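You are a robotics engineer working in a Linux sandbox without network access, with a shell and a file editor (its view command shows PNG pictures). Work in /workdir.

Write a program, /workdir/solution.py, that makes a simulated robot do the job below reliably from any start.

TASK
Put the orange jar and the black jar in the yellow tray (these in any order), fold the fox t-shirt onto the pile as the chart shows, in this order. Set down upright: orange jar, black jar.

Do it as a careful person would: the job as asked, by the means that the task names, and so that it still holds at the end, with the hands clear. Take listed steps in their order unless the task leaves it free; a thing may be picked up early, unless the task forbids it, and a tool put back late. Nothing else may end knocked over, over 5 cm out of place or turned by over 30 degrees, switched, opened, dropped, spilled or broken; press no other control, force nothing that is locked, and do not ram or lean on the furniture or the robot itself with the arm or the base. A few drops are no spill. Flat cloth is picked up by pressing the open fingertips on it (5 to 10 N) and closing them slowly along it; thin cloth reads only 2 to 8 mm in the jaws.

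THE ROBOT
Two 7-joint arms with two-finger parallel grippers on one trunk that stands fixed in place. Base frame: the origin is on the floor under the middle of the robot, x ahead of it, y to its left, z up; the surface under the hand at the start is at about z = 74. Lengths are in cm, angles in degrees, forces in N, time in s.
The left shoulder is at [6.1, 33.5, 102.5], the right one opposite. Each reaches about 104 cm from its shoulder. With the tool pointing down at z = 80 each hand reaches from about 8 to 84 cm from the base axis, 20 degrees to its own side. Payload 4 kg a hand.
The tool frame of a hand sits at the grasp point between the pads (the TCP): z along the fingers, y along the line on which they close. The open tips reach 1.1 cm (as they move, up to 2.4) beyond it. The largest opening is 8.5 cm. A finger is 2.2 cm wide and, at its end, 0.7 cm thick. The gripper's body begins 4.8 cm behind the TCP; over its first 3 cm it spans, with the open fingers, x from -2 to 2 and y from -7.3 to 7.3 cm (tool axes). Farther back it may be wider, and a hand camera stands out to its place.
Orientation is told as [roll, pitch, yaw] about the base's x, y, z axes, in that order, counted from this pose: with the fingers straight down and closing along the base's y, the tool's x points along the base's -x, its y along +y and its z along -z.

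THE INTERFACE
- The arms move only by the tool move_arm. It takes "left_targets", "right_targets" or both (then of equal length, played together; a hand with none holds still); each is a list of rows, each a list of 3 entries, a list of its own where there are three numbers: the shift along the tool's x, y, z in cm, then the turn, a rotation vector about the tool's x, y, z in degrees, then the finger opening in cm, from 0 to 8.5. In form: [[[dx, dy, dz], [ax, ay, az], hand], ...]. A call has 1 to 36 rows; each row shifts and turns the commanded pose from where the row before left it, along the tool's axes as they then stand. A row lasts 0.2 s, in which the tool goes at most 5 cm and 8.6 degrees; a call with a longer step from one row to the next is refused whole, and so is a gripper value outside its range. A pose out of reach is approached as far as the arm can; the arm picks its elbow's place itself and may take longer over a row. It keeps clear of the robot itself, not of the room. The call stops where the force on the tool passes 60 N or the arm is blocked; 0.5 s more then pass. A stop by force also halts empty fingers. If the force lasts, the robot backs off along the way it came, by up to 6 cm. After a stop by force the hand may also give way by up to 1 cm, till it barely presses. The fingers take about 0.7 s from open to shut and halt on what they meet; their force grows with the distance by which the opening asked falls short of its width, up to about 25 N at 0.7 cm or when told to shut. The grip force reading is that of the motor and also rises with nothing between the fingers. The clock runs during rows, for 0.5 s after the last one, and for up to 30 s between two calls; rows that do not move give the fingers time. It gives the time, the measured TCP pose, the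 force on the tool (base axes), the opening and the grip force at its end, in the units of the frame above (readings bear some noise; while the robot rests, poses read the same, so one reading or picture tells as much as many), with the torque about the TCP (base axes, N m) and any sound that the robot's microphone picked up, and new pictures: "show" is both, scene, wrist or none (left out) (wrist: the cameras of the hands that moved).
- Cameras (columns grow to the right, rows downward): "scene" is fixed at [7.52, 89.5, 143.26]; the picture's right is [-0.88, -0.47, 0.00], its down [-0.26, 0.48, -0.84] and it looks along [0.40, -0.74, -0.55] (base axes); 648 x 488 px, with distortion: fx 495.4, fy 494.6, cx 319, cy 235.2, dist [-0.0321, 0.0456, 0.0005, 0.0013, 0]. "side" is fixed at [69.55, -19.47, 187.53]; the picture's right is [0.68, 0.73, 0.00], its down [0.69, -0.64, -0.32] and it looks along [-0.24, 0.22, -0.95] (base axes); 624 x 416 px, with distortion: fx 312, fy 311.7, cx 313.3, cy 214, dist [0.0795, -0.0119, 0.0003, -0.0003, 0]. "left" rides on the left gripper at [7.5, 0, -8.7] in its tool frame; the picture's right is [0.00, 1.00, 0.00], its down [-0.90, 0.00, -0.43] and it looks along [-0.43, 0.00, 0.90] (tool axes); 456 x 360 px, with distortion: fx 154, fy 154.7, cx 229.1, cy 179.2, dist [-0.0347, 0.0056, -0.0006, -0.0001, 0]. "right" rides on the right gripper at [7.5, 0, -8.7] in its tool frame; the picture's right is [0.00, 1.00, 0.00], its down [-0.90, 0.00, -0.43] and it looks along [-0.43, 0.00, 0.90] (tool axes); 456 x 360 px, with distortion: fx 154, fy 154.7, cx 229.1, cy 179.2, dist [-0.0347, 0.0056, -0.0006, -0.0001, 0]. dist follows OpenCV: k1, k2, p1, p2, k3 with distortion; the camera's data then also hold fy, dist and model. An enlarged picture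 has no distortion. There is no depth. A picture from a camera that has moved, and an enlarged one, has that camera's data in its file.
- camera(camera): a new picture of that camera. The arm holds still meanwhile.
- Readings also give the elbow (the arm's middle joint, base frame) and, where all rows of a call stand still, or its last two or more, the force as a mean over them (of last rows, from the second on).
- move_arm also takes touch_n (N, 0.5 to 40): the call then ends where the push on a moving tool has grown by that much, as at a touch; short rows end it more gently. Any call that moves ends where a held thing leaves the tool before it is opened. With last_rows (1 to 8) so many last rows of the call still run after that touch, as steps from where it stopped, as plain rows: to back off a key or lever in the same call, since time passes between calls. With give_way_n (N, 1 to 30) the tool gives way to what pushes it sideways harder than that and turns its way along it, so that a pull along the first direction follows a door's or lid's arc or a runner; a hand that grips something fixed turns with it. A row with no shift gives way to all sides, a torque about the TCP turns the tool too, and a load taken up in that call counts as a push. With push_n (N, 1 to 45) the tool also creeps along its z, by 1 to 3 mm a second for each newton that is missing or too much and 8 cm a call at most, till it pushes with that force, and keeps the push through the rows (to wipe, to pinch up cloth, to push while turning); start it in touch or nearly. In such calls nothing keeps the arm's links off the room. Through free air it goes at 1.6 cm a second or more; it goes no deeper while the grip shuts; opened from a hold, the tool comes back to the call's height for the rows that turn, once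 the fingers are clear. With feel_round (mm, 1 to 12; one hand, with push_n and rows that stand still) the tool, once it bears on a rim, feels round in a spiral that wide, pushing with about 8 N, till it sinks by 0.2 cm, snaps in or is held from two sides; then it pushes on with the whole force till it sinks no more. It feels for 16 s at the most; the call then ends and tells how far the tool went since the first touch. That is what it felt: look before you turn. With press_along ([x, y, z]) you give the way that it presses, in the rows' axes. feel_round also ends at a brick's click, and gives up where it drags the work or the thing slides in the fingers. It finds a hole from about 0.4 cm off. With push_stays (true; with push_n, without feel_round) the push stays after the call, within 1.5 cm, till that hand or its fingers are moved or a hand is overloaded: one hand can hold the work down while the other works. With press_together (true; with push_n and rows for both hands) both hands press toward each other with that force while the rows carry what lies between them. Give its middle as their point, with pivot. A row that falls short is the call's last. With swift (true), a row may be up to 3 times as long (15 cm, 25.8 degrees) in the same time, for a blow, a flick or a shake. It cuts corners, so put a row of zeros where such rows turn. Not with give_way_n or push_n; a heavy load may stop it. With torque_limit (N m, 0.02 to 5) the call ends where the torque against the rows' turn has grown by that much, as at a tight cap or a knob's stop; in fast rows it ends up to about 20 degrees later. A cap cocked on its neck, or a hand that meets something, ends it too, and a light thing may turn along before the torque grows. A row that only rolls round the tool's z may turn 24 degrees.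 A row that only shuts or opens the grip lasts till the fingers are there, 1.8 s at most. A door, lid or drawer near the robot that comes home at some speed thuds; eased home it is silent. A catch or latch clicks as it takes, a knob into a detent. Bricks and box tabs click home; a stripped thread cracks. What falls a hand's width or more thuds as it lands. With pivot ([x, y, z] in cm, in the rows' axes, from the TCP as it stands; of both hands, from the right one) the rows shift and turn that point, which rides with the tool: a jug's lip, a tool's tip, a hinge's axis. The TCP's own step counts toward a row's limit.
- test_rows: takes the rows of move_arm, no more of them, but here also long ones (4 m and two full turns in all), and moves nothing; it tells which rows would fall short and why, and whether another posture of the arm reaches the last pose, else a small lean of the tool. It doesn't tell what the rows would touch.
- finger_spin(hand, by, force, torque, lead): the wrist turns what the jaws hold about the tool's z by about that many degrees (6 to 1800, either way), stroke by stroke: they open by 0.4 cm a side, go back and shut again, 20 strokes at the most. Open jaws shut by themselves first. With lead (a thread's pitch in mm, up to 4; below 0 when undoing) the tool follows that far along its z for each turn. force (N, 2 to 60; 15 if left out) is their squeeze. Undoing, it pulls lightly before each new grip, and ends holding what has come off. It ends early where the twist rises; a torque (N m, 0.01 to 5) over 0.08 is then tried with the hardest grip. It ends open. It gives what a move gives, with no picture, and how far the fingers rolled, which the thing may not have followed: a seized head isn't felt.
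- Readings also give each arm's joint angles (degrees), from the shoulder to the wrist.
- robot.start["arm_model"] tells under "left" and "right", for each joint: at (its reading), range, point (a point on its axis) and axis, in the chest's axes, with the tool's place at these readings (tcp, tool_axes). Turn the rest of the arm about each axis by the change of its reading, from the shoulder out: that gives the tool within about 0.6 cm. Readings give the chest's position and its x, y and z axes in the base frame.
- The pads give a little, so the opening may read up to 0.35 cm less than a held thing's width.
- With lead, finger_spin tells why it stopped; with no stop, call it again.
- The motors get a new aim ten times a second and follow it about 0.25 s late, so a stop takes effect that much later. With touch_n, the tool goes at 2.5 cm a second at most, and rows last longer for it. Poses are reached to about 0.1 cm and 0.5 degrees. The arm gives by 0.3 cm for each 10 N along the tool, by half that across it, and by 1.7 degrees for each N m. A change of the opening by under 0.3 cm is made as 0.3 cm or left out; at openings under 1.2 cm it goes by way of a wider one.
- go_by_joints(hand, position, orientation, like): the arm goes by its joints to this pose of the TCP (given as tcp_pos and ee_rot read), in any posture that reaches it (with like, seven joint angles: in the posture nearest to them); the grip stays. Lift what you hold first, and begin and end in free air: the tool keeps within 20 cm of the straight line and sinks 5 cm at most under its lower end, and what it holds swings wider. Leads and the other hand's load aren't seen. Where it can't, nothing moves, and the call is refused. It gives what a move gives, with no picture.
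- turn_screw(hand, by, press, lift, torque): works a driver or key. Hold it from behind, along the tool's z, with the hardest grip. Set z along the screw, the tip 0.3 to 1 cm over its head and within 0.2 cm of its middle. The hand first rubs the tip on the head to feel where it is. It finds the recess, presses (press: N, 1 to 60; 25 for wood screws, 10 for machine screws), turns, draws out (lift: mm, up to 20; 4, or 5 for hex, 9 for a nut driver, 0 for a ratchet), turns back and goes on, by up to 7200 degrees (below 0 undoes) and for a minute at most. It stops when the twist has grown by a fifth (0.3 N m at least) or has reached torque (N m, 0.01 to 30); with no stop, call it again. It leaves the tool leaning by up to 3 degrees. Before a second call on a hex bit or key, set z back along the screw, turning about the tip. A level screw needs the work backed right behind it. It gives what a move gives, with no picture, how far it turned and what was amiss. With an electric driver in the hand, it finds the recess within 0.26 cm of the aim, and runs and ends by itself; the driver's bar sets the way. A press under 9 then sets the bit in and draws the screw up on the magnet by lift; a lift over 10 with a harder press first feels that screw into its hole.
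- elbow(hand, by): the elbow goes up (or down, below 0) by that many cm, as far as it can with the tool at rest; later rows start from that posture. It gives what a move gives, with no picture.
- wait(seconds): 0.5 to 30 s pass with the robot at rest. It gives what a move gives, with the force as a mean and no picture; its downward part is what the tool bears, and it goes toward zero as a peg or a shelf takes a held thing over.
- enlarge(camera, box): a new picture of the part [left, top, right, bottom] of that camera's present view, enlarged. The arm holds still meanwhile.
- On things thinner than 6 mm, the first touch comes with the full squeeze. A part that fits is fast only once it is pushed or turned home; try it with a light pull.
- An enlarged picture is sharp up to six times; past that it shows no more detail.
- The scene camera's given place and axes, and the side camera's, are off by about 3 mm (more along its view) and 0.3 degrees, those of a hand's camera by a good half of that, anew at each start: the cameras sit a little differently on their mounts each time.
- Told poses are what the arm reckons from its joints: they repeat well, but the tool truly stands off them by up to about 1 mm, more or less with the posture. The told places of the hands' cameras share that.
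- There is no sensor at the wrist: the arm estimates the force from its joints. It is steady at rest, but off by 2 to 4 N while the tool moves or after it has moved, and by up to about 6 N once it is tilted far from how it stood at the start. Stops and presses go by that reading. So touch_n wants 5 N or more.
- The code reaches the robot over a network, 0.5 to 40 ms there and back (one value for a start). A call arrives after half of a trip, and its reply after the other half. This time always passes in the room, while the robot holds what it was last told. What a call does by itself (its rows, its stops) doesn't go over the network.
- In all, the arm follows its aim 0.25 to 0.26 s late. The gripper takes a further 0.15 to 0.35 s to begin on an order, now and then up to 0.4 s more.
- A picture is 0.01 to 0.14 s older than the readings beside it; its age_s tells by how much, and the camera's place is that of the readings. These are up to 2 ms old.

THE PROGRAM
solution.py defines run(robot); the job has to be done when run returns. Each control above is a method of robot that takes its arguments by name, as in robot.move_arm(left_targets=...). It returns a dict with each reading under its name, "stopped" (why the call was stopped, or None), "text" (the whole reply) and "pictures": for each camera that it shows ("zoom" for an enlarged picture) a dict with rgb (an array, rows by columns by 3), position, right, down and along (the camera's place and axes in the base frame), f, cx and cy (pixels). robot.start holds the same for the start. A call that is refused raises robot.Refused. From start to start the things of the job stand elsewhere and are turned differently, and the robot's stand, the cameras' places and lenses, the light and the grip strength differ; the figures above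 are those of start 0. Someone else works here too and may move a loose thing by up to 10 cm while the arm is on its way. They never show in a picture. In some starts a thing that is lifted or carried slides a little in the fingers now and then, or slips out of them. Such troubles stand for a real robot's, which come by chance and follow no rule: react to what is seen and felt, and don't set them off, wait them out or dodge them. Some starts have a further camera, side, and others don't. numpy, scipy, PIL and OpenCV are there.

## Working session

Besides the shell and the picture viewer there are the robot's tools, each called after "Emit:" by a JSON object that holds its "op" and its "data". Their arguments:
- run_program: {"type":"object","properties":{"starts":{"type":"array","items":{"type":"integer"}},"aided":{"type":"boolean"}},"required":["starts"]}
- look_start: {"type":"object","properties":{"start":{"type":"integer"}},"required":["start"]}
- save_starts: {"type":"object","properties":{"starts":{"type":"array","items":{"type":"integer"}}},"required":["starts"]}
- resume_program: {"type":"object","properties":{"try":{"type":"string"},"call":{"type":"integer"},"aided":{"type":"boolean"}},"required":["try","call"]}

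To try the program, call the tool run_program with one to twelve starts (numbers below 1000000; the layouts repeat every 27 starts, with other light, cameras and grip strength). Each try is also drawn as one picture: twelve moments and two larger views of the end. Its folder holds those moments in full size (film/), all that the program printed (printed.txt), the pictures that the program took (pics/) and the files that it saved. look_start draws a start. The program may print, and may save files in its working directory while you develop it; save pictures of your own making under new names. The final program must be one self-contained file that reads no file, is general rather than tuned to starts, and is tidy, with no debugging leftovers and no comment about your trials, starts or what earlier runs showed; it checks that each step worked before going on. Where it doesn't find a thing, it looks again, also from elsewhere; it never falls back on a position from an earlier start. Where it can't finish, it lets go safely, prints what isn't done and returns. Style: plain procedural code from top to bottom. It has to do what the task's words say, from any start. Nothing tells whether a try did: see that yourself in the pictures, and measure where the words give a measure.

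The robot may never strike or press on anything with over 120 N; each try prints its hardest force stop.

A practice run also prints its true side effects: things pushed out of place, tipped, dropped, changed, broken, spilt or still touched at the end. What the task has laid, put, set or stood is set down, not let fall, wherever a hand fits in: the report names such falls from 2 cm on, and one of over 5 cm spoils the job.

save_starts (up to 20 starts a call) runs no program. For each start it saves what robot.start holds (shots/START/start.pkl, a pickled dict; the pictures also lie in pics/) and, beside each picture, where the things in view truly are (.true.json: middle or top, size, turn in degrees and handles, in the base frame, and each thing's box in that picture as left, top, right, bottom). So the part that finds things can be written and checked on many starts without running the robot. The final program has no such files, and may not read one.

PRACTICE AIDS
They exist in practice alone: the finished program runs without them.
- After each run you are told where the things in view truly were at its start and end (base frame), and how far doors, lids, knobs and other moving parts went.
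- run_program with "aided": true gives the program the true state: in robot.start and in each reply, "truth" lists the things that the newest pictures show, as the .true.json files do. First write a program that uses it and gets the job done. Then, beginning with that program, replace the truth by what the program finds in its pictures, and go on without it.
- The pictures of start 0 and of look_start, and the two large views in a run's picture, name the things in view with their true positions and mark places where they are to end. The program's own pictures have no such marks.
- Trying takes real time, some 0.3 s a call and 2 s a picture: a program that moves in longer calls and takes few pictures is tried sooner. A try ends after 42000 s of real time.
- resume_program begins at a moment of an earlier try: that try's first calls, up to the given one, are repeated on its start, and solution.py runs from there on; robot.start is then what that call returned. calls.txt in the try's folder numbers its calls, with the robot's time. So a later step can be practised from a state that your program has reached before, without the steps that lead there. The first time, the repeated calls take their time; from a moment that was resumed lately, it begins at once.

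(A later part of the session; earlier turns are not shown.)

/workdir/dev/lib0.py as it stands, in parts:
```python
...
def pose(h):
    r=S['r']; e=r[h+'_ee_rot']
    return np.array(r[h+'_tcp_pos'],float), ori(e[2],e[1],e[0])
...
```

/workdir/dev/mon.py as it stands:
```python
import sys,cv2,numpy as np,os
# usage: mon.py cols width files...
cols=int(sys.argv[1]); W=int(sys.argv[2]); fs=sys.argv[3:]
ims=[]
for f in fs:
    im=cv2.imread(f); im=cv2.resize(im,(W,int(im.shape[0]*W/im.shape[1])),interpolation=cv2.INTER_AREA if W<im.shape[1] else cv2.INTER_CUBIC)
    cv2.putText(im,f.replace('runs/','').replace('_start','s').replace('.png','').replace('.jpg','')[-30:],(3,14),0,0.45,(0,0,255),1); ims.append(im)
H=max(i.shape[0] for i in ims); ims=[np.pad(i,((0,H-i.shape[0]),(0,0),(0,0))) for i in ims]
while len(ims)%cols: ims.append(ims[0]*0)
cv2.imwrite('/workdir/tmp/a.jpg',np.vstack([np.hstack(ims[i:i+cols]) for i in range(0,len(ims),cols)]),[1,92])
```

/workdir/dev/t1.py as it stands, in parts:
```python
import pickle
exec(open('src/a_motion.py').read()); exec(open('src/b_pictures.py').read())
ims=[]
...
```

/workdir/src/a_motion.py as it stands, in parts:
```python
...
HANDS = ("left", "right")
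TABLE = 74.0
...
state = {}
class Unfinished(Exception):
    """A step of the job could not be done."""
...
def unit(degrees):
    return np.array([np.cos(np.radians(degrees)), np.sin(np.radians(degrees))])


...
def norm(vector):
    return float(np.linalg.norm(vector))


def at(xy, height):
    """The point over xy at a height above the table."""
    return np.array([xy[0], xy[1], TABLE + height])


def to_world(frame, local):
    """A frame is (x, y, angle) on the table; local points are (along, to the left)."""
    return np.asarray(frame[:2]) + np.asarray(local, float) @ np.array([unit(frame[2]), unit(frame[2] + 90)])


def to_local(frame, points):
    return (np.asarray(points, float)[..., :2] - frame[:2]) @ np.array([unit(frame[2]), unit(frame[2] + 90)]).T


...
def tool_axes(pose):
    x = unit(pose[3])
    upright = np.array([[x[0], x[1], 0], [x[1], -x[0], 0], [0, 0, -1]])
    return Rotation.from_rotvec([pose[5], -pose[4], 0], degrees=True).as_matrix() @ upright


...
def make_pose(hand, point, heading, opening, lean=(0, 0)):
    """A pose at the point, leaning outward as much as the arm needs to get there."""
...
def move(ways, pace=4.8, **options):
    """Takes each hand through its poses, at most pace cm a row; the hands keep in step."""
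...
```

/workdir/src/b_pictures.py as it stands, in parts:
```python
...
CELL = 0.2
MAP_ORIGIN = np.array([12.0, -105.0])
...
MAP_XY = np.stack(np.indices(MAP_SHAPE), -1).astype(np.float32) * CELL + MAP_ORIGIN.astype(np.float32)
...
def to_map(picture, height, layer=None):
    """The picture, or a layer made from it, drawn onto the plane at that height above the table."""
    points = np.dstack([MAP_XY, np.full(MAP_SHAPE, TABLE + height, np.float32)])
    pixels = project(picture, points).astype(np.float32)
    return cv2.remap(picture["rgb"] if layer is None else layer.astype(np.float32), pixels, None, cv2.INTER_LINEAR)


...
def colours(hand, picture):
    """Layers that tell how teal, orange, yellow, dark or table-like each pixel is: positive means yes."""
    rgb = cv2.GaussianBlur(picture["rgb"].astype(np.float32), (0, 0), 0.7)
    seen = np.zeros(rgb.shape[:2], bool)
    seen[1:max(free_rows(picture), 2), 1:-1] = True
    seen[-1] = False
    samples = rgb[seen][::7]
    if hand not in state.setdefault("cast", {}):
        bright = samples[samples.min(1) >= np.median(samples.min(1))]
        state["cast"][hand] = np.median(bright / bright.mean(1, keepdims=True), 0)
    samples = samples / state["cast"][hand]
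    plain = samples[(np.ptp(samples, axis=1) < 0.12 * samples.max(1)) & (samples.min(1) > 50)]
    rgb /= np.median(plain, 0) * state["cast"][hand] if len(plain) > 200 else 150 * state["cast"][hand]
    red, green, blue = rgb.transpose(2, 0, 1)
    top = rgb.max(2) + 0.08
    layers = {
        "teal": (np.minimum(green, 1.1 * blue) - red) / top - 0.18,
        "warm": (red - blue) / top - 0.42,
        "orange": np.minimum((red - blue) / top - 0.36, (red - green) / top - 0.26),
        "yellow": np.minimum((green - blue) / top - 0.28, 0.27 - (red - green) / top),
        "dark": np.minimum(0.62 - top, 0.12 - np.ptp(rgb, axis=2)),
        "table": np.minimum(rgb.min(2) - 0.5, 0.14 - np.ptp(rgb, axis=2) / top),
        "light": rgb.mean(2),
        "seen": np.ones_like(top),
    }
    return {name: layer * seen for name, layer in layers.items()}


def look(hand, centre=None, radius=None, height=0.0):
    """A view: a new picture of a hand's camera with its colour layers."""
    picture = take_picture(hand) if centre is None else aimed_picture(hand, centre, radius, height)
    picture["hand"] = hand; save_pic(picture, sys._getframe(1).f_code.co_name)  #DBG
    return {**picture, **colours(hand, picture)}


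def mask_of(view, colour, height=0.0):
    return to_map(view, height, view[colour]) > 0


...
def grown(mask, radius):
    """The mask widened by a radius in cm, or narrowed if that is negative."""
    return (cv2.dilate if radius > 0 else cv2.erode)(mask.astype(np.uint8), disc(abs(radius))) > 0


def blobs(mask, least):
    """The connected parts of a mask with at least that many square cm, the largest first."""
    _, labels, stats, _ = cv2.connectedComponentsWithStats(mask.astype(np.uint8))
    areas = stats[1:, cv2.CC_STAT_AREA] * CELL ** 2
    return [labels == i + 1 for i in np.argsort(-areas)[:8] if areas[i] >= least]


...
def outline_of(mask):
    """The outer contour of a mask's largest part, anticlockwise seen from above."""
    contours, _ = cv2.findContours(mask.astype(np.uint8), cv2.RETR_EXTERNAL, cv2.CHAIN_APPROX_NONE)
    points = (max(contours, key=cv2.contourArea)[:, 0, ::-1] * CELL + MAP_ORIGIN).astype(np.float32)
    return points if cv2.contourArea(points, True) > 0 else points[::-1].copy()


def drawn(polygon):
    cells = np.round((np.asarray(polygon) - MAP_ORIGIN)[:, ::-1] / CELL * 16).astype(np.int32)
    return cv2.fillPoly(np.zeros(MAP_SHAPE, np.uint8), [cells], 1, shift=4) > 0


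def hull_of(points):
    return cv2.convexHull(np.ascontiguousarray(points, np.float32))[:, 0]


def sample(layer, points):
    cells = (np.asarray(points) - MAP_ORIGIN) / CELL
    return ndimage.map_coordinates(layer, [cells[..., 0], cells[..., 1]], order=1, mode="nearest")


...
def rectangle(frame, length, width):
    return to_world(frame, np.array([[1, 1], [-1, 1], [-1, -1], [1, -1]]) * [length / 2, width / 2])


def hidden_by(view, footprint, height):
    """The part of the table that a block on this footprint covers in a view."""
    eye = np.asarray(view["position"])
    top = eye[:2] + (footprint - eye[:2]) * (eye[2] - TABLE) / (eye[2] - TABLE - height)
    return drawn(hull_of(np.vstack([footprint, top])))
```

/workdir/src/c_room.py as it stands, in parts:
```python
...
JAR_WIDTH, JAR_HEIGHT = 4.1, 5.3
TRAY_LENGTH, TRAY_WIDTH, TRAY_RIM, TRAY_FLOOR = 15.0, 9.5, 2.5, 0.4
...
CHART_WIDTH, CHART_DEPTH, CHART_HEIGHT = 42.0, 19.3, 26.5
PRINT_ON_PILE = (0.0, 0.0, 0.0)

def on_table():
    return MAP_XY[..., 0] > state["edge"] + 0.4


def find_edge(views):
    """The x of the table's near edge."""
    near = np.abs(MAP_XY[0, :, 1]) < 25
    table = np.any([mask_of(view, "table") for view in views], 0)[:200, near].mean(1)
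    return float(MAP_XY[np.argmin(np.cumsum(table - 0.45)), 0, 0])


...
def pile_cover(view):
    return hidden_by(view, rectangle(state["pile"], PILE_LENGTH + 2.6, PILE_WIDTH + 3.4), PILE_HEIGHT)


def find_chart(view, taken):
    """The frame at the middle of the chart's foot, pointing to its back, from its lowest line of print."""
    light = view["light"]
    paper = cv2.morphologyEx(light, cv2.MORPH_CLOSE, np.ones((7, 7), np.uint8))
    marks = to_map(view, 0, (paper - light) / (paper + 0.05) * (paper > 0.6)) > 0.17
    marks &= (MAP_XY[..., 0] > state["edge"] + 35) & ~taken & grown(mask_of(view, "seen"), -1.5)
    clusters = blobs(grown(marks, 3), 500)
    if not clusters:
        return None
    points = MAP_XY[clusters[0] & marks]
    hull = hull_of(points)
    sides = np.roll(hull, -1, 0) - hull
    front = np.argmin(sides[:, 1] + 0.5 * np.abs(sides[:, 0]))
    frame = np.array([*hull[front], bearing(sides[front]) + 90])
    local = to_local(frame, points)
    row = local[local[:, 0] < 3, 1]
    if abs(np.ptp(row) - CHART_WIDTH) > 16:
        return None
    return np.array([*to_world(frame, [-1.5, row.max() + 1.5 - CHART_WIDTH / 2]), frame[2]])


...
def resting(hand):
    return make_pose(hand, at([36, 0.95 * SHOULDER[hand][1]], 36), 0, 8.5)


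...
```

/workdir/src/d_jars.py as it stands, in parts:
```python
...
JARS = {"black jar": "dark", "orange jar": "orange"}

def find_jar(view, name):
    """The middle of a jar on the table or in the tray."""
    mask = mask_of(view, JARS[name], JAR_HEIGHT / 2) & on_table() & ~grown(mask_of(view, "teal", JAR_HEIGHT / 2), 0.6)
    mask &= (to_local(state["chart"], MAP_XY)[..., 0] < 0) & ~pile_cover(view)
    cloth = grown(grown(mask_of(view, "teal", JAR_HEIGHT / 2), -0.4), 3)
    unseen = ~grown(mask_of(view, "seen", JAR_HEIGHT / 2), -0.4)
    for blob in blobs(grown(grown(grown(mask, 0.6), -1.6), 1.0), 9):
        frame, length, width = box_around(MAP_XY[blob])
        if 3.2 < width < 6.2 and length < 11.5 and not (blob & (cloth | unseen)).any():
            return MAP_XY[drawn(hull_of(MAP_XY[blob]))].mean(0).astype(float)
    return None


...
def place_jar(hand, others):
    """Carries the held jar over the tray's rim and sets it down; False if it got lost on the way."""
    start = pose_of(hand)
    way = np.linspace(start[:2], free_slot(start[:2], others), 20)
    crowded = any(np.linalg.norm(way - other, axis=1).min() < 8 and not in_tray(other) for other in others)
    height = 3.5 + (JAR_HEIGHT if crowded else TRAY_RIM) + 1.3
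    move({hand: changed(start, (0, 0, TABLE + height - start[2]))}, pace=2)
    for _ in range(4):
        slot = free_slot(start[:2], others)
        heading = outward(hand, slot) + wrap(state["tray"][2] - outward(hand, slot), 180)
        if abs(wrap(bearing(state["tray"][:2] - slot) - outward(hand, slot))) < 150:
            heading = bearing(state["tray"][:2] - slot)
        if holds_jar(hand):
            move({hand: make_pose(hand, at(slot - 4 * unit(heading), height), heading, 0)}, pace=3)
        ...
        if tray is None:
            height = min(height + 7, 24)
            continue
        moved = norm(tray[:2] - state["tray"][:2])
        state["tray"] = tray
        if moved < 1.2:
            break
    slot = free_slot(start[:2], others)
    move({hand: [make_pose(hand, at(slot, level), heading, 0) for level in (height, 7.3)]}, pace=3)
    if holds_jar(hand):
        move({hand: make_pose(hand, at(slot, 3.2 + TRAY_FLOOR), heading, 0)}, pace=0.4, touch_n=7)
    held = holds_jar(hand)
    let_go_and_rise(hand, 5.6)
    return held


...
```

Emit:
{"op": "run_program", "data": {"starts": [0,4,9,12,14,18,19,20,24,7,11,26], "aided": true}}

```text
start 0: the program ran to its end; ended at 50 s after 45 calls; force stops 0; side effects: none; picture: runs/007_start0/film.png
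truly, at the start (base frame, cm): orange jar middle [36.1, 47.5, 76.6], turned -117.0 degrees; jar tray top [55.8, 47.4, 74.4], turned -103.0 degrees; black jar middle [40.8, 39.0, 76.6], turned -89.0 degrees; fox t-shirt middle [71.7, -37.6, 77.6], its own corners (two of the hem, then the upper outer ends) [[64.4, -34.6, 74.2], [71.5, -36.3, 74.2], [72.7, -47.9, 74.1], [69.7, -27.9, 74.1]], the middle of its top edge [78.9, -41.8, 74.5], 19% lying open; yellow tray middle [55.8, 47.4, 75.2], turned -103.0 degrees
truly, at the end (base frame, cm): orange jar middle [55.5, 45.6, 77.0], turned -68.0 degrees; jar tray top [56.3, 48.6, 74.4], turned -106.0 degrees; black jar middle [56.7, 50.6, 77.0], turned 175.0 degrees; fox t-shirt middle [71.7, -37.6, 77.6], its own corners (two of the hem, then the upper outer ends) [[64.4, -34.6, 74.2], [71.5, -36.3, 74.2], [72.7, -47.9, 74.1], [69.7, -27.9, 74.1]], the middle of its top edge [78.9, -41.8, 74.5], 19% lying open; folded shirt middle [39.0, -46.5, 77.1], turned -100.0 degrees; folded shirt middle [40.0, -46.7, 75.0], turned -102.0 degrees; yellow tray middle [56.3, 48.6, 75.2], turned -106.0 degrees; folding chart middle [82.6, -3.2, 87.3], turned -83.0 degrees

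start 4: the program ran to its end; ended at 103 s after 138 calls; force stops 0; side effects: none; picture: runs/007_start4/film.png
truly, at the start (base frame, cm): orange jar middle [35.5, 18.4, 76.6], turned -84.0 degrees; jar tray top [57.6, 5.1, 74.4], turned -110.0 degrees; black jar middle [39.9, 10.0, 76.6], turned -59.0 degrees; fox t-shirt middle [70.7, -67.5, 77.6], its own corners (two of the hem, then the upper outer ends) [[62.8, -67.3, 74.2], [70.0, -66.4, 74.2], [75.3, -76.8, 74.1], [65.4, -59.1, 74.1]], the middle of its top edge [78.9, -68.9, 74.5], 19% lying open; folded shirt middle [40.0, -69.8, 77.1], turned -96.0 degrees; folding chart middle [81.7, -32.1, 87.3], turned -92.0 degrees; folded shirt middle [41.0, -70.1, 75.0], turned -99.0 degrees; yellow tray middle [57.6, 5.1, 75.2], turned -110.0 degrees
truly, at the end (base frame, cm): orange jar middle [35.5, 18.4, 76.6], turned -84.0 degrees; jar tray top [57.6, 5.1, 74.4], turned -110.0 degrees; black jar middle [39.9, 10.0, 76.6], turned -59.0 degrees; fox t-shirt middle [70.7, -67.5, 77.6], its own corners (two of the hem, then the upper outer ends) [[62.8, -67.3, 74.2], [70.0, -66.4, 74.2], [75.3, -76.8, 74.1], [65.4, -59.1, 74.1]], the middle of its top edge [78.9, -68.9, 74.5], 19% lying open; folded shirt middle [40.0, -69.8, 77.1], turned -96.0 degrees; folded shirt middle [41.0, -70.1, 75.0], turned -99.0 degrees

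start 9: the program ran to its end; ended at 62 s after 70 calls; force stops 0; side effects: none; picture: runs/007_start9/film.png
truly, at the start (base frame, cm): orange jar middle [36.5, 15.8, 76.6], turned -111.0 degrees; jar tray top [53.9, 15.8, 74.4], turned -78.0 degrees; black jar middle [39.5, 5.6, 76.6], turned -91.0 degrees; fox t-shirt middle [66.0, -67.3, 77.6], its own corners (two of the hem, then the upper outer ends) [[58.1, -67.0, 74.2], [65.3, -66.2, 74.2], [70.5, -76.7, 74.1], [60.8, -58.8, 74.1]], the middle of its top edge [74.2, -68.8, 74.5], 19% lying open; yellow tray middle [53.9, 15.8, 75.2], turned -78.0 degrees
truly, at the end (base frame, cm): orange jar middle [53.5, 18.4, 77.0], turned -159.0 degrees; jar tray top [53.9, 15.8, 74.4], turned -78.0 degrees; black jar middle [54.7, 12.1, 77.0], turned 50.0 degrees; fox t-shirt middle [66.0, -67.3, 77.6], its own corners (two of the hem, then the upper outer ends) [[58.1, -67.0, 74.2], [65.3, -66.2, 74.2], [70.5, -76.7, 74.1], [60.8, -58.8, 74.1]], the middle of its top edge [74.2, -68.8, 74.5], 19% lying open; folded shirt middle [43.0, -72.1, 77.1], turned -84.0 degrees; folded shirt middle [44.1, -71.2, 75.0], turned -87.0 degrees; yellow tray middle [53.9, 15.8, 75.2], turned -78.0 degrees

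start 12: the program ran to its end; ended at 66 s after 74 calls; force stops 0; side effects: none; picture: runs/007_start12/film.png
truly, at the start (base frame, cm): orange jar middle [38.1, 40.3, 76.6], turned -88.0 degrees; jar tray top [60.2, 38.0, 74.4], turned -86.0 degrees; black jar middle [44.8, 31.8, 76.6], turned -106.0 degrees; fox t-shirt middle [79.7, -36.5, 77.6], its own corners (two of the hem, then the upper outer ends) [[72.1, -38.5, 74.2], [78.8, -35.6, 74.2], [86.7, -44.1, 74.1], [72.2, -29.9, 74.1]], the middle of its top edge [88.0, -35.5, 74.5], 19% lying open; folded shirt middle [45.8, -31.6, 77.1], turned -114.0 degrees; yellow tray middle [60.2, 38.0, 75.2], turned -86.0 degrees; folded shirt middle [46.8, -31.2, 75.0], turned -117.0 degrees
truly, at the end (base frame, cm): orange jar middle [60.1, 40.9, 77.0], turned 174.0 degrees; jar tray top [60.2, 38.0, 74.4], turned -86.0 degrees; black jar middle [60.3, 34.2, 77.0], turned -6.0 degrees; fox t-shirt middle [79.7, -36.5, 77.6], its own corners (two of the hem, then the upper outer ends) [[72.1, -38.5, 74.2], [78.8, -35.6, 74.2], [86.7, -44.1, 74.1], [72.2, -29.9, 74.1]], the middle of its top edge [88.0, -35.5, 74.5], 19% lying open; folded shirt middle [45.8, -31.6, 77.1], turned -114.0 degrees; folded shirt middle [46.8, -31.2, 75.0], turned -117.0 degrees; folding chart middle [90.6, -9.2, 87.3], turned -101.0 degrees; yellow tray middle [60.2, 38.0, 75.2], turned -86.0 degrees

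start 14: the program ran to its end; ended at 10 s after 21 calls; force stops 0; side effects: none; picture: runs/007_start14/film.png
truly, at the start (base frame, cm): orange jar middle [40.4, 58.6, 76.6], turned -80.0 degrees; jar tray top [56.9, 51.0, 74.4], turned -86.0 degrees; black jar middle [46.1, 52.2, 76.6], turned -102.0 degrees; fox t-shirt middle [70.7, -23.5, 77.6], its own corners (two of the hem, then the upper outer ends) [[62.8, -23.4, 74.2], [70.0, -22.4, 74.2], [75.3, -32.8, 74.1], [65.3, -15.1, 74.1]], the middle of its top edge [78.9, -24.9, 74.5], 19% lying open; yellow tray middle [56.9, 51.0, 75.2], turned -86.0 degrees; folded shirt middle [44.5, -17.5, 77.1], turned -75.0 degrees; folded shirt middle [45.5, -16.2, 75.0], turned -78.0 degrees
truly, at the end (base frame, cm): orange jar middle [40.4, 58.6, 76.6], turned -80.0 degrees; jar tray top [56.9, 51.0, 74.4], turned -86.0 degrees; black jar middle [46.1, 52.2, 76.6], turned -102.0 degrees; fox t-shirt middle [70.7, -23.5, 77.6], its own corners (two of the hem, then the upper outer ends) [[62.8, -23.4, 74.2], [70.0, -22.4, 74.2], [75.3, -32.8, 74.1], [65.3, -15.1, 74.1]], the middle of its top edge [78.9, -24.9, 74.5], 19% lying open; folded shirt middle [44.5, -17.5, 77.1], turned -75.0 degrees
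EXC the tray, the pile, the chart or the shirt was not found

start 18: the program ran to its end; ended at 7 s after 17 calls; force stops 0; side effects: none; picture: runs/007_start18/film.png
truly, at the start (base frame, cm): orange jar middle [37.8, 48.6, 76.6], turned -83.0 degrees; jar tray top [60.9, 34.9, 74.4], turned -115.0 degrees; black jar middle [46.0, 35.8, 76.6], turned -64.0 degrees; fox t-shirt middle [78.3, -37.7, 77.6], its own corners (two of the hem, then the upper outer ends) [[70.4, -37.6, 74.2], [77.6, -36.6, 74.2], [83.0, -46.9, 74.1], [72.8, -29.4, 74.1]], the middle of its top edge [86.5, -38.9, 74.5], 20% lying open; yellow tray middle [60.9, 34.9, 75.2], turned -115.0 degrees; folded shirt middle [47.4, -38.6, 77.1], turned -106.0 degrees; folded shirt middle [48.4, -38.5, 75.0], turned -108.0 degrees; folding chart middle [93.1, -3.5, 87.3], turned -80.0 degrees
truly, at the end (base frame, cm): orange jar middle [37.8, 48.6, 76.6], turned -83.0 degrees; jar tray top [60.9, 34.9, 74.4], turned -115.0 degrees; black jar middle [46.0, 35.8, 76.6], turned -64.0 degrees; fox t-shirt middle [78.3, -37.7, 77.6], its own corners (two of the hem, then the upper outer ends) [[70.4, -37.6, 74.2], [77.6, -36.6, 74.2], [83.0, -46.9, 74.1], [72.8, -29.4, 74.1]], the middle of its top edge [86.5, -38.9, 74.5], 20% lying open
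EXC the tray, the pile, the chart or the shirt was not found

start 19: the program ran to its end; ended at 7 s after 17 calls; force stops 0; side effects: none; picture: runs/007_start19/film.png
truly, at the start (base frame, cm): orange jar middle [38.3, 38.7, 76.6], turned -108.0 degrees; jar tray top [57.6, 32.7, 74.4], turned -108.0 degrees; black jar middle [45.0, 26.0, 76.6], turned -61.0 degrees; fox t-shirt middle [80.7, -45.3, 77.6], its own corners (two of the hem, then the upper outer ends) [[73.2, -47.8, 74.2], [79.7, -44.5, 74.2], [88.2, -52.5, 74.1], [72.8, -39.2, 74.1]], the middle of its top edge [88.9, -43.8, 74.5], 19% lying open; yellow tray middle [57.6, 32.7, 75.2], turned -108.0 degrees
truly, at the end (base frame, cm): orange jar middle [38.3, 38.7, 76.6], turned -108.0 degrees; jar tray top [57.6, 32.7, 74.4], turned -108.0 degrees; black jar middle [45.0, 26.0, 76.6], turned -61.0 degrees; fox t-shirt middle [80.7, -45.3, 77.6], its own corners (two of the hem, then the upper outer ends) [[73.2, -47.8, 74.2], [79.7, -44.5, 74.2], [88.2, -52.5, 74.1], [72.8, -39.2, 74.1]], the middle of its top edge [88.9, -43.8, 74.5], 19% lying open
EXC the tray, the pile, the chart or the shirt was not found

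start 20: the program ran to its end; ended at 82 s after 111 calls; force stops 0; side effects: none; picture: runs/007_start20/film.png
truly, at the start (base frame, cm): orange jar middle [33.5, 28.6, 76.6], turned -107.0 degrees; jar tray top [57.0, 19.5, 74.4], turned -114.0 degrees; black jar middle [40.0, 20.4, 76.6], turned -104.0 degrees; fox t-shirt middle [71.2, -56.5, 77.6], its own corners (two of the hem, then the upper outer ends) [[63.6, -54.5, 74.2], [70.8, -55.3, 74.2], [73.6, -66.6, 74.1], [67.9, -47.1, 74.1]], the middle of its top edge [78.9, -59.7, 74.5], 20% lying open; yellow tray middle [57.0, 19.5, 75.2], turned -114.0 degrees; folding chart middle [85.5, -21.6, 87.3], turned -97.0 degrees; folded shirt middle [41.3, -60.6, 77.1], turned -105.0 degrees; folded shirt middle [42.3, -60.5, 75.0], turned -108.0 degrees
truly, at the end (base frame, cm): orange jar middle [33.5, 28.6, 76.6], turned -107.0 degrees; jar tray top [57.0, 19.5, 74.4], turned -114.0 degrees; black jar middle [55.3, 16.2, 77.0], turned -15.0 degrees; fox t-shirt middle [71.2, -56.5, 77.6], its own corners (two of the hem, then the upper outer ends) [[63.6, -54.5, 74.2], [70.8, -55.3, 74.2], [73.6, -66.6, 74.1], [67.9, -47.1, 74.1]], the middle of its top edge [78.9, -59.7, 74.5], 20% lying open; folded shirt middle [41.3, -60.6, 77.1], turned -105.0 degrees; folded shirt middle [42.3, -60.5, 75.0], turned -108.0 degrees; yellow tray middle [57.0, 19.5, 75.2], turned -114.0 degrees

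start 24: the program ran to its end; ended at 91 s after 104 calls; force stops 0; side effects: none; picture: runs/007_start24/film.png
truly, at the start (base frame, cm): orange jar middle [29.0, 33.0, 76.6], turned -98.0 degrees; jar tray top [51.7, 18.7, 74.4], turned -99.0 degrees; black jar middle [32.1, 25.2, 76.6], turned -82.0 degrees; fox t-shirt middle [64.8, -49.0, 77.6], its own corners (two of the hem, then the upper outer ends) [[56.9, -49.4, 74.2], [64.0, -47.9, 74.2], [70.0, -57.9, 74.1], [58.8, -41.0, 74.1]], the middle of its top edge [73.1, -49.7, 74.5], 20% lying open; yellow tray middle [51.7, 18.7, 75.2], turned -99.0 degrees; folded shirt middle [37.0, -41.7, 77.1], turned -65.0 degrees; folding chart middle [79.7, -9.3, 87.3], turned -98.0 degrees; folded shirt middle [37.7, -41.1, 75.0], turned -67.0 degrees
truly, at the end (base frame, cm): orange jar middle [52.4, 22.0, 77.0], turned 164.0 degrees; jar tray top [51.7, 18.7, 74.4], turned -99.0 degrees; black jar middle [32.1, 25.2, 76.6], turned -82.0 degrees; fox t-shirt middle [64.8, -49.0, 77.6], its own corners (two of the hem, then the upper outer ends) [[56.9, -49.4, 74.2], [64.0, -47.9, 74.2], [70.0, -57.9, 74.1], [58.8, -41.0, 74.1]], the middle of its top edge [73.1, -49.7, 74.5], 20% lying open; folded shirt middle [37.0, -41.7, 77.1], turned -65.0 degrees; folded shirt middle [37.7, -41.1, 75.0], turned -67.0 degrees; yellow tray middle [51.7, 18.7, 75.2], turned -99.0 degrees

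start 7: the program ran to its end; ended at 57 s after 50 calls; force stops 0; side effects: none; picture: runs/007_start7/film.png
truly, at the start (base frame, cm): orange jar middle [33.8, 47.5, 76.6], turned -97.0 degrees; jar tray top [58.1, 43.6, 74.4], turned -67.0 degrees; black jar middle [38.3, 37.1, 76.6], turned -104.0 degrees; fox t-shirt middle [68.8, -32.5, 77.6], its own corners (two of the hem, then the upper outer ends) [[61.4, -29.7, 74.2], [68.6, -31.2, 74.2], [70.0, -42.8, 74.1], [66.6, -22.8, 74.1]], the middle of its top edge [76.1, -36.5, 74.5], 20% lying open; yellow tray middle [58.1, 43.6, 75.2], turned -67.0 degrees; folding chart middle [79.2, -1.6, 87.3], turned -101.0 degrees; folded shirt middle [40.4, -46.0, 77.1], turned -68.0 degrees; folded shirt middle [41.2, -45.2, 75.0], turned -70.0 degrees
truly, at the end (base frame, cm): orange jar middle [56.7, 46.7, 77.0], turned 168.0 degrees; jar tray top [58.1, 43.6, 74.4], turned -67.0 degrees; black jar middle [59.2, 40.9, 77.0], turned 3.0 degrees; fox t-shirt middle [68.8, -32.5, 77.6], its own corners (two of the hem, then the upper outer ends) [[61.4, -29.7, 74.2], [68.6, -31.2, 74.2], [70.0, -42.8, 74.1], [66.6, -22.8, 74.1]], the middle of its top edge [76.1, -36.5, 74.5], 20% lying open; folded shirt middle [40.4, -46.0, 77.1], turned -68.0 degrees; folded shirt middle [41.2, -45.2, 75.0], turned -70.0 degrees; folding chart middle [79.2, -1.6, 87.3], turned -101.0 degrees; yellow tray middle [58.1, 43.6, 75.2], turned -67.0 degrees

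start 11: the program ran to its end; ended at 8 s after 21 calls; force stops 0; side effects: none; picture: runs/007_start11/film.png
truly, at the start (base frame, cm): orange jar middle [41.4, 47.8, 76.6], turned -81.0 degrees; jar tray top [56.9, 34.8, 74.4], turned -84.0 degrees; black jar middle [42.8, 35.3, 76.6], turned -108.0 degrees; fox t-shirt middle [76.6, -35.0, 77.6], its own corners (two of the hem, then the upper outer ends) [[69.3, -38.0, 74.2], [75.5, -34.3, 74.2], [84.5, -41.7, 74.1], [68.3, -29.5, 74.1]], the middle of its top edge [84.7, -33.0, 74.5], 19% lying open; folded shirt middle [47.0, -33.0, 77.1], turned -80.0 degrees; yellow tray middle [56.9, 34.8, 75.2], turned -84.0 degrees; folded shirt middle [48.1, -31.9, 75.0], turned -83.0 degrees
truly, at the end (base frame, cm): orange jar middle [41.4, 47.8, 76.6], turned -81.0 degrees; jar tray top [56.9, 34.8, 74.4], turned -84.0 degrees; black jar middle [42.8, 35.3, 76.6], turned -108.0 degrees; fox t-shirt middle [76.6, -35.0, 77.6], its own corners (two of the hem, then the upper outer ends) [[69.3, -38.0, 74.2], [75.5, -34.3, 74.2], [84.5, -41.7, 74.1], [68.3, -29.5, 74.1]], the middle of its top edge [84.7, -33.0, 74.5], 19% lying open
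EXC the tray, the pile, the chart or the shirt was not found

start 26: the program ran to its end; ended at 8 s after 17 calls; force stops 0; side effects: none; picture: runs/007_start26/film.png
truly, at the start (base frame, cm): orange jar middle [32.9, 24.6, 76.6], turned -83.0 degrees; jar tray top [55.9, 18.1, 74.4], turned -56.0 degrees; black jar middle [40.4, 18.9, 76.6], turned -111.0 degrees; fox t-shirt middle [70.8, -56.8, 77.6], its own corners (two of the hem, then the upper outer ends) [[62.9, -57.7, 74.2], [70.0, -55.8, 74.2], [76.5, -65.5, 74.1], [64.4, -49.2, 74.1]], the middle of its top edge [79.1, -57.2, 74.5], 20% lying open; yellow tray middle [55.9, 18.1, 75.2], turned -56.0 degrees; folding chart middle [85.9, -20.4, 87.3], turned -79.0 degrees
truly, at the end (base frame, cm): orange jar middle [32.9, 24.6, 76.6], turned -83.0 degrees; jar tray top [55.9, 18.1, 74.4], turned -56.0 degrees; black jar middle [40.4, 18.9, 76.6], turned -111.0 degrees; fox t-shirt middle [70.8, -56.8, 77.6], its own corners (two of the hem, then the upper outer ends) [[62.9, -57.7, 74.2], [70.0, -55.8, 74.2], [76.5, -65.5, 74.1], [64.4, -49.2, 74.1]], the middle of its top edge [79.1, -57.2, 74.5], 20% lying open
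EXC the tray, the pile, the chart or the shirt was not found
```

```bash
cd /workdir
cd runs; grep -h "SURVEY\|PILE" 007*/log.txt | cut -c1-200; grep "JARS\|TRAY" 007_start{0,12,24}/log.txt | cut -c1-150 | head -32; python3 ../dev/mon.py 5 380 007_start{14,11}/p0[1-3]*.jpg 007_start{18,26}/p0[12]*.jpg 007_start4/p0[45]*.jpg 007_start0/p0[4-9]*.jpg 007_start0/p1[01]*.jpg
```

```text
[7s t=3.5] SURVEY edge 22.8 tray [55.66, 46.89, 76.61] pile [35.85, -44.76, 4.99] chart [70.91, -3.59, 6.34] shirt [70.98, -36.64]
[86s t=48.4] PILE [35.6, -45.21, 2.75]
[14s t=5.2] SURVEY edge 29.8 tray [60.34, 37.93, 94.4] pile [43.19, -29.59, -10.69] chart [79.97, -6.12, -11.31] shirt [76.62, -35.35]
[137s t=63.7] PILE [42.94, -29.69, -11.99]
[15s t=5.1] SURVEY edge 29.8 tray [56.91, 19.49, 66.04] pile [38.06, -58.19, -0.14] chart [73.96, -18.6, -7.04] shirt [72.48, -57.22]
[157s t=79.1] PILE [37.92, -58.73, -3.14]
[9s t=3.2] SURVEY edge 22.4 tray [51.5, 18.9, 81.25] pile [34.28, -42.52, 39.95] chart [68.87, -5.87, -8.24] shirt [66.6, -50.34]
[163s t=88.1] PILE [33.98, -42.83, 37.76]
[8s t=3.5] SURVEY edge 22.4 tray [57.48, 5.07, 70.02] pile [36.88, -68.76, 10.25] chart [70.73, -30.81, -2.36] shirt [72.03, -69.93]
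[182s t=100.5] PILE [36.71, -69.21, 6.25]
[10s t=3.4] SURVEY edge 22.6 tray [57.57, 44.01, 113.36] pile [37.02, -46.29, 36.76] chart [68.26, 2.74, -11.31] shirt [67.71, -31.89]
[104s t=53.9] PILE [36.84, -46.49, 34.96]
[14s t=5.3] SURVEY edge 29.8 tray [54.18, 15.84, 102.34] pile [39.3, -71.37, 22.39] chart [77.08, -29.93, -3.87] shirt [66.61, -69.4]
[122s t=60.1] PILE [39.17, -72.11, 18.45]
007_start0/log.txt:[12s t=6.3] JARS {'black jar': [40.7, 38.7], 'orange jar': [35.8, 47.5]} [55.4, 47.39, 76.76]
007_start0/log.txt:[34s t=19.3] TRAY [55.92, 48.08, 74.05]
007_start0/log.txt:[45s t=26.2] JARS {'black jar': [57.8, 50.6], 'orange jar': [35.8, 47.4]} [55.87, 48.49, 74.05]
007_start0/log.txt:[62s t=36.6] TRAY [56.13, 48.01, 74.05]
007_start0/log.txt:[79s t=46.0] JARS {'black jar': [57.7, 50.6], 'orange jar': [55.8, 45.5]} [55.81, 48.54, 74.22]
007_start12/log.txt:[20s t=8.9] JARS {'black jar': [44.9, 31.3], 'orange jar': [38.0, 40.7]} [60.19, 37.79, 93.81]
007_start12/log.txt:[28s t=13.5] JARS {'black jar': [44.9, 31.4], 'orange jar': [38.0, 40.6]} [60.19, 37.76, 93.81]
007_start12/log.txt:[39s t=19.9] JARS {'black jar': [44.9, 31.3], 'orange jar': [38.0, 40.7]} [60.16, 37.8, 94.09]
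007_start12/log.txt:[64s t=31.4] TRAY [60.16, 37.24, 93.9]
007_start12/log.txt:[84s t=41.4] JARS {'black jar': [61.6, 34.1], 'orange jar': [38.0, 40.7]} [60.16, 37.87, 93.58]
007_start12/log.txt:[105s t=53.1] TRAY [60.26, 38.27, 93.69]
007_start12/log.txt:[133s t=62.0] JARS {'black jar': [61.6, 33.9], 'orange jar': [60.8, 41.0]} [60.21, 38.0, 93.81]
007_start24/log.txt:[28s t=12.9] JARS {'orange jar': [28.8, 33.1]} [51.68, 18.86, 80.84]
007_start24/log.txt:[49s t=24.3] JARS {'orange jar': [28.8, 33.1]} [51.67, 18.88, 81.03]
007_start24/log.txt:[67s t=35.3] JARS {'orange jar': [28.8, 33.1]} [51.66, 18.85, 81.03]
007_start24/log.txt:[84s t=45.0] JARS {'orange jar': [28.8, 33.1]} [51.66, 18.85, 81.03]
007_start24/log.txt:[102s t=55.1] JARS {'orange jar': [28.8, 33.1]} [51.68, 18.8, 81.25]
007_start24/log.txt:[129s t=71.2] TRAY [51.86, 19.14, 81.03]
007_start24/log.txt:[158s t=85.4] JARS {'orange jar': [52.5, 22.6]} [51.64, 18.83, 80.54]
```

View /workdir/tmp/a.jpg

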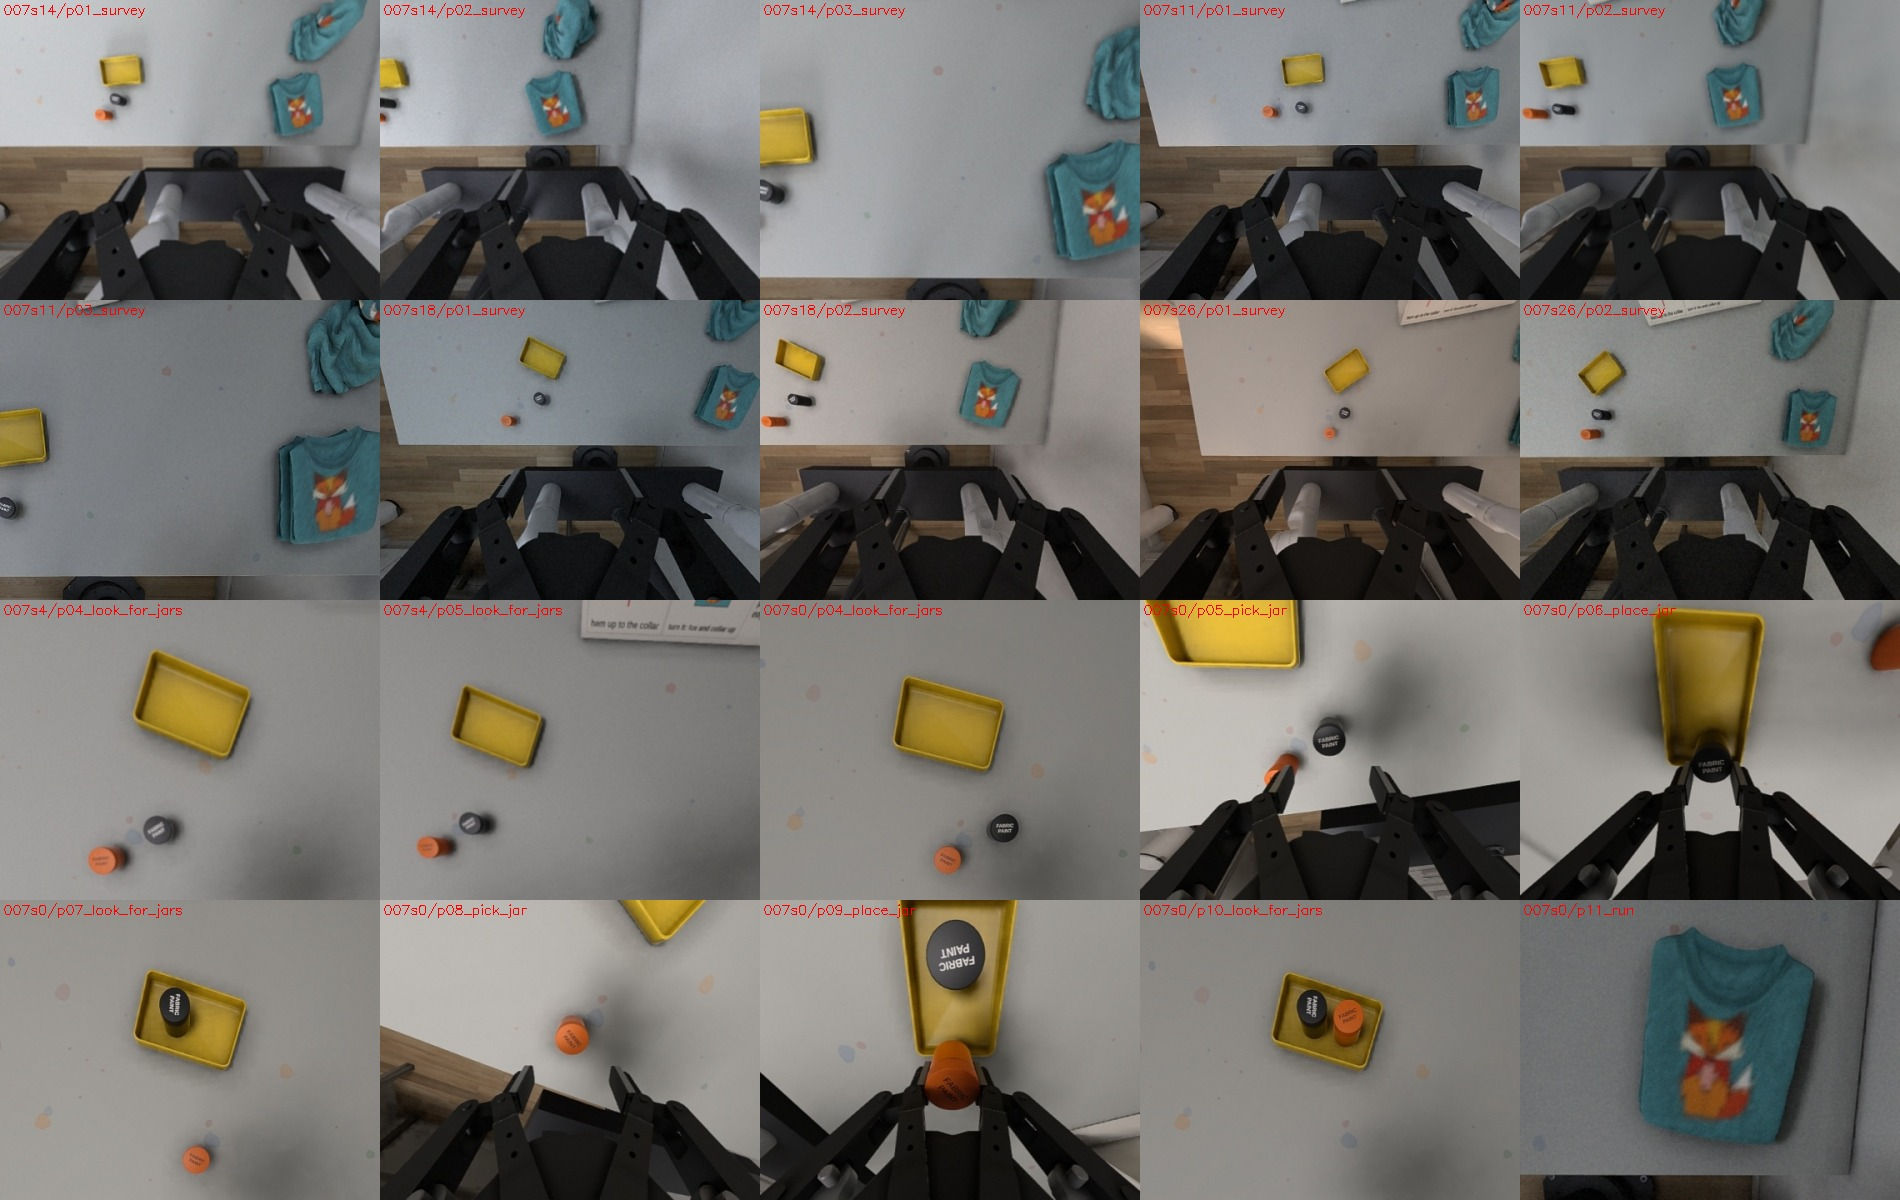

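```bash
cd /workdir; python3 - <<'E'
import re
def sub(f,a,b):
    s=open(f).read(); assert a in s,(f,a); open(f,'w').write(s.replace(a,b))
def subfn(f,name,new):
    s=open(f).read(); m=re.search(r'^def '+name+r'\(.*?(?=^def |^# ----|\Z)',s,re.S|re.M); assert m,name
    open(f,'w').write(s[:m.start()]+new.strip('\n')+'\n\n\n'+s[m.end():])
open('dev/ed.py','w').write('''import re,glob
def sub(f,a,b):
    f=glob.glob('/workdir/src/'+f+'_*.py')[0] if len(f)==1 else f
    s=open(f).read(); assert a in s,(f,a); open(f,'w').write(s.replace(a,b))
def subfn(f,name,new):
    f=glob.glob('/workdir/src/'+f+'_*.py')[0] if len(f)==1 else f
    s=open(f).read(); m=re.search(r'^def '+name+r'\\(.*?(?=^def |^# ----|\\Z)',s,re.S|re.M); assert m,name
    open(f,'w').write(s[:m.start()]+(new.strip('\\n')+'\\n\\n\\n' if new.strip() else '')+s[m.end():])
''')
sub('src/a_motion.py','Rotation.from_rotvec([pose[5], -pose[4], 0], degrees=True).as_matrix() @ upright','cv2.Rodrigues(np.radians([pose[5], -pose[4], 0]))[0] @ upright')
sub('src/c_room.py','PRINT_ON_PILE = (0.0, 0.0, 0.0)','PRINT_ON_PILE = (3.5, -0.55, -12.5)')
sub('src/c_room.py','[-1.5, row.max() + 1.5 - CHART_WIDTH / 2]','[-0.5, row.max() - CHART_WIDTH / 2]')
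subfn('src/c_room.py','lookout','''
def lookout(hand, centre, height=44.0, lean=15.0):
    """The pose from which a hand's camera has that place in the middle of its free view."""
    back = 6 + (height + 10) * np.tan(np.radians(lean - 3))
    return make_pose(hand, at([max(centre[0] - back, 24), centre[1]], height), 0, 8.5, (lean, 0))
''')
subfn('src/c_room.py','survey','''
def survey_front():
    """Finds the table's edge, the tray and the pile."""
    for spread, ahead in ((26, 42), (32, 46), (18, 44)):
        move({"left": lookout("left", (ahead, spread)), "right": lookout("right", (ahead, -spread))}, pace=10)
        views = [look(hand) for hand in HANDS]
        state.setdefault("edge", find_edge(views))
        trays = [frame for frame in map(find_tray, views) if frame is not None]
        piles = [frame for frame in map(find_pile, views) if frame is not None]
        if trays and piles:
            state["tray"], state["pile"] = trays[0], piles[-1]
            return
    raise Unfinished("the tray or the pile was not found")


def chart_cover(view):
    foot = rectangle([*to_world(state["chart"], [CHART_DEPTH / 2, 0]), state["chart"][2]], CHART_DEPTH, CHART_WIDTH)
    top = to_world(state["chart"], [[13, CHART_WIDTH / 2], [13, -CHART_WIDTH / 2]])
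    eye = np.asarray(view["position"])
    top = eye[:2] + (top - eye[:2]) * (eye[2] - TABLE) / max(eye[2] - TABLE - CHART_HEIGHT, 5)
    return drawn(hull_of(np.vstack([foot, top])))


def survey_back():
    """Finds the chart and the crumpled shirt."""
    between = (state["tray"][1] + state["pile"][1]) / 2
    for ahead, aside in ((52, -18), (58, -10), (48, -26)):
        centre = np.array([state["edge"] + ahead, between + aside])
        move({"left": resting("left"), "right": lookout("right", centre, 44, 27)}, pace=10)
        view = look("right", centre + [8, -aside], 38)
        tray = hidden_by(view, rectangle(state["tray"], TRAY_LENGTH, TRAY_WIDTH), JAR_HEIGHT)
        cloth = np.any([drawn(outline_of(blob)) for blob in blobs(mask_of(view, "teal"), 1)] + [tray], 0)
        chart = find_chart(view, grown(cloth, 2))
        if chart is None:
            continue
        state["chart"] = chart
        view = look("right")
        heaps = blobs(mask_of(view, "teal") & ~pile_cover(view) & ~chart_cover(view), 120)
        if heaps:
            far = MAP_XY[heaps[0]].mean(0).astype(float)
            state["shirt"] = far + 0.1 * (view["position"][:2] - far)
            log("SURVEY", *[x for k in ("edge", "tray", "pile", "chart", "shirt") for x in (k, state[k])])  #DBG
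            return
    raise Unfinished("the chart or the shirt was not found")
''')
subfn('src/d_jars.py','find_jar','''
def jar_contrast(view, layer, places):
    """How much higher a map layer is just inside than just outside the outlines of jars standing there."""
    eye = np.asarray(view["position"])
    floor = TRAY_FLOOR * in_tray(places)[:, None, None]
    normals = unit(np.arange(0, 360, 15)).T
    rims = [eye[:2] + (places[:, None] + radius * normals - eye[:2]) * (eye[2] - TABLE) / (eye[2] - TABLE - floor - level)
            for radius, level in ((JAR_WIDTH / 2 - 0.1, 0.2), (JAR_WIDTH / 2, JAR_HEIGHT))]
    outline = np.where(((rims[0] - rims[1]) * normals).sum(2, keepdims=True) > 0, *rims)
    steps = sample(layer, outline - 0.3 * normals) - sample(layer, outline + 0.3 * normals)
    return (np.sign(steps) * np.sqrt(np.abs(steps))).mean(1)


def find_jar(view, name):
    """The middle of a jar that stands on the table or in the tray."""
    layer = to_map(view, 0, view[JARS[name]])
    free = on_table() & (to_local(state["chart"], MAP_XY)[..., 0] < 0) & ~pile_cover(view)
    free &= ~grown(grown(mask_of(view, "teal", JAR_HEIGHT / 2), -1.0), 3) & grown(mask_of(view, "seen"), -2.4)
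    likely = grown(grown(mask_of(view, JARS[name], JAR_HEIGHT / 2), 0.6), -1.6) & free
    places = MAP_XY[likely].astype(float)
    if len(places) == 0:
        return None
    contrast = jar_contrast(view, layer, places)
    log("   jar", name, places[np.argmax(contrast)], contrast.max())  #DBG
    if contrast.max() < 0.45:
        return None
    near = np.linalg.norm(places - places[np.argmax(contrast)], axis=1) < 0.5
    return places[near & (contrast > 0.95 * contrast.max())].mean(0)
''')
subfn('src/d_jars.py','in_tray','''
def in_tray(places):
    return np.all(np.abs(to_local(state["tray"], places)) < [TRAY_LENGTH / 2 - 1, TRAY_WIDTH / 2 - 1], -1)
''')
sub('src/b_pictures.py','"dark": np.minimum(0.62 - top, 0.12 - np.ptp(rgb, axis=2)),','"dark": np.log(0.8 / (top + 2 * np.maximum(red - blue, 0))),')
sub('src/d_jars.py','TRAY_RIM) + 1.3','TRAY_RIM) + 3')
sub('src/d_jars.py','for level in (height, 7.3)','for level in (height, 8.5)')
E
cat > dev/off.py <<'E'
import glob,os,sys,pickle,re,time
os.chdir('/workdir')
for f in sorted(glob.glob('src/[a-z]_*.py')): exec(open(f).read())
def log(*a):
    if state.get('verbose'): print(*[np.round(x,2).tolist() if isinstance(x,(np.ndarray,np.floating,float)) else x for x in a])
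def save_pic(*a): pass
def load(f):
    p=pickle.load(open(f,'rb')); return {**p,**colours(p.get('hand','right'),p)}
def restore(d):
    state.clear()
    t=open(d+'/log.txt').read()
    m=re.search(r'SURVEY edge (\S+) tray (.*) pile (.*) chart (.*) shirt (.*)',t)
    if not m: return False
    state['edge']=float(m[1])
    for k,v in zip(('tray','pile','chart','shirt'),m.groups()[1:]): state[k]=np.array(eval(v))
    for f in sorted(glob.glob(d+'/p0[12]_*.pkl')): load(f)
    return True
def crop(im,c,r,size=400):
    a=((np.array(c[:2])-MAP_ORIGIN)/CELL); k=size/(2*r/CELL)
    M=np.array([[-k,0,size/2+k*a[1]],[0,-k,size/2+k*a[0]]])
    return cv2.warpAffine(np.ascontiguousarray(im),M,(size,size)),(lambda p:np.round(size/2-(np.asarray(p)[...,::-1]-np.array(c[:2])[::-1])*size/(2*r)).astype(np.int32))
def sheet(ims,cols,f='tmp/a.jpg'):
    ims=list(ims)
    while len(ims)%cols: ims.append(ims[0]*0)
    cv2.imwrite(f,np.vstack([np.hstack(ims[i:i+cols]) for i in range(0,len(ims),cols)])[:,:,::-1],[1,90])
E
cat > dev/t2.py <<'E'
exec(open('/workdir/dev/off.py').read())
for d in sorted(glob.glob('runs/007*')):
    if not restore(d): continue
    state['edge']=min(state['edge'],22); print(d)
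    fs=sorted(glob.glob(d+'/p*look_for*.pkl')); fs=[fs[0],fs[-1]]+sorted(glob.glob(d+'/p*pick*.pkl'))[:1]+sorted(glob.glob(d+'/p*pick*.pkl'))[-1:]
    out=[]
    log=lambda *a: out.append(f'{a[1][0]} {a[2].round(1)} {a[3]:.2f}')
    for f in fs:
        v=load(f); [find_jar(v,n) for n in JARS]; out.append('|')
    print(*out)
E
python3 dev/t2.py
```

```text
runs/007_start0
b [40.6 39. ] 0.84 o [36.  47.4] 0.66 | b [56.2 50.4] 1.02 o [55.2 45.6] 0.48 | b [41.  38.8] 0.84 | b [37.6 43.8] 0.28 o [36.2 47.4] 0.63 |
runs/007_start12
b [45.  31.8] 0.84 o [38.4 40.4] 0.44 | b [60.4 34.2] 0.95 o [60.2 41. ] 0.48 | b [45.2 31.8] 0.90 | b [39.4 36.6] 0.29 o [38.2 40.4] 0.66 |
runs/007_start20
b [40.  20.4] 0.75 | b [55.4 16.2] 1.10 | b [40.2 20.2] 0.91 | b [40.2 20.2] 0.90 |
runs/007_start24
b [32.8 24. ] 0.31 | o [52.4 22. ] 0.42 | b [32.2 25.6] 0.85 o [29.2 33.2] 0.60 | b [32.2 25.6] 0.85 o [29.  33.2] 0.62 |
runs/007_start4
b [40.2  7.4] 0.34 o [35.8 18.4] 0.61 | b [41.2  8.8] 0.31 | b [40.2  9.8] 0.88 o [36. 18.] 0.57 | b [40.2  9.8] 0.87 o [35.8 18.2] 0.60 |
runs/007_start7
b [38.2 37.6] 0.83 o [33.6 48. ] 0.63 | b [58.8 41.2] 1.05 o [56.4 47. ] 0.48 | b [38.4 37.4] 0.78 o [34.6 47.4] 0.20 | b [35.2 44.2] 0.27 o [33.8 47.8] 0.62 |
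runs/007_start9
b [39.6  5.4] 0.87 | b [54.8 12. ] 0.99 o [53.6 18.2] 0.41 | b [39.8  5.4] 0.95 o [36.8 15.6] 0.64 | b [39.8  5.4] 0.82 o [53.8 18.4] 0.59 |
```

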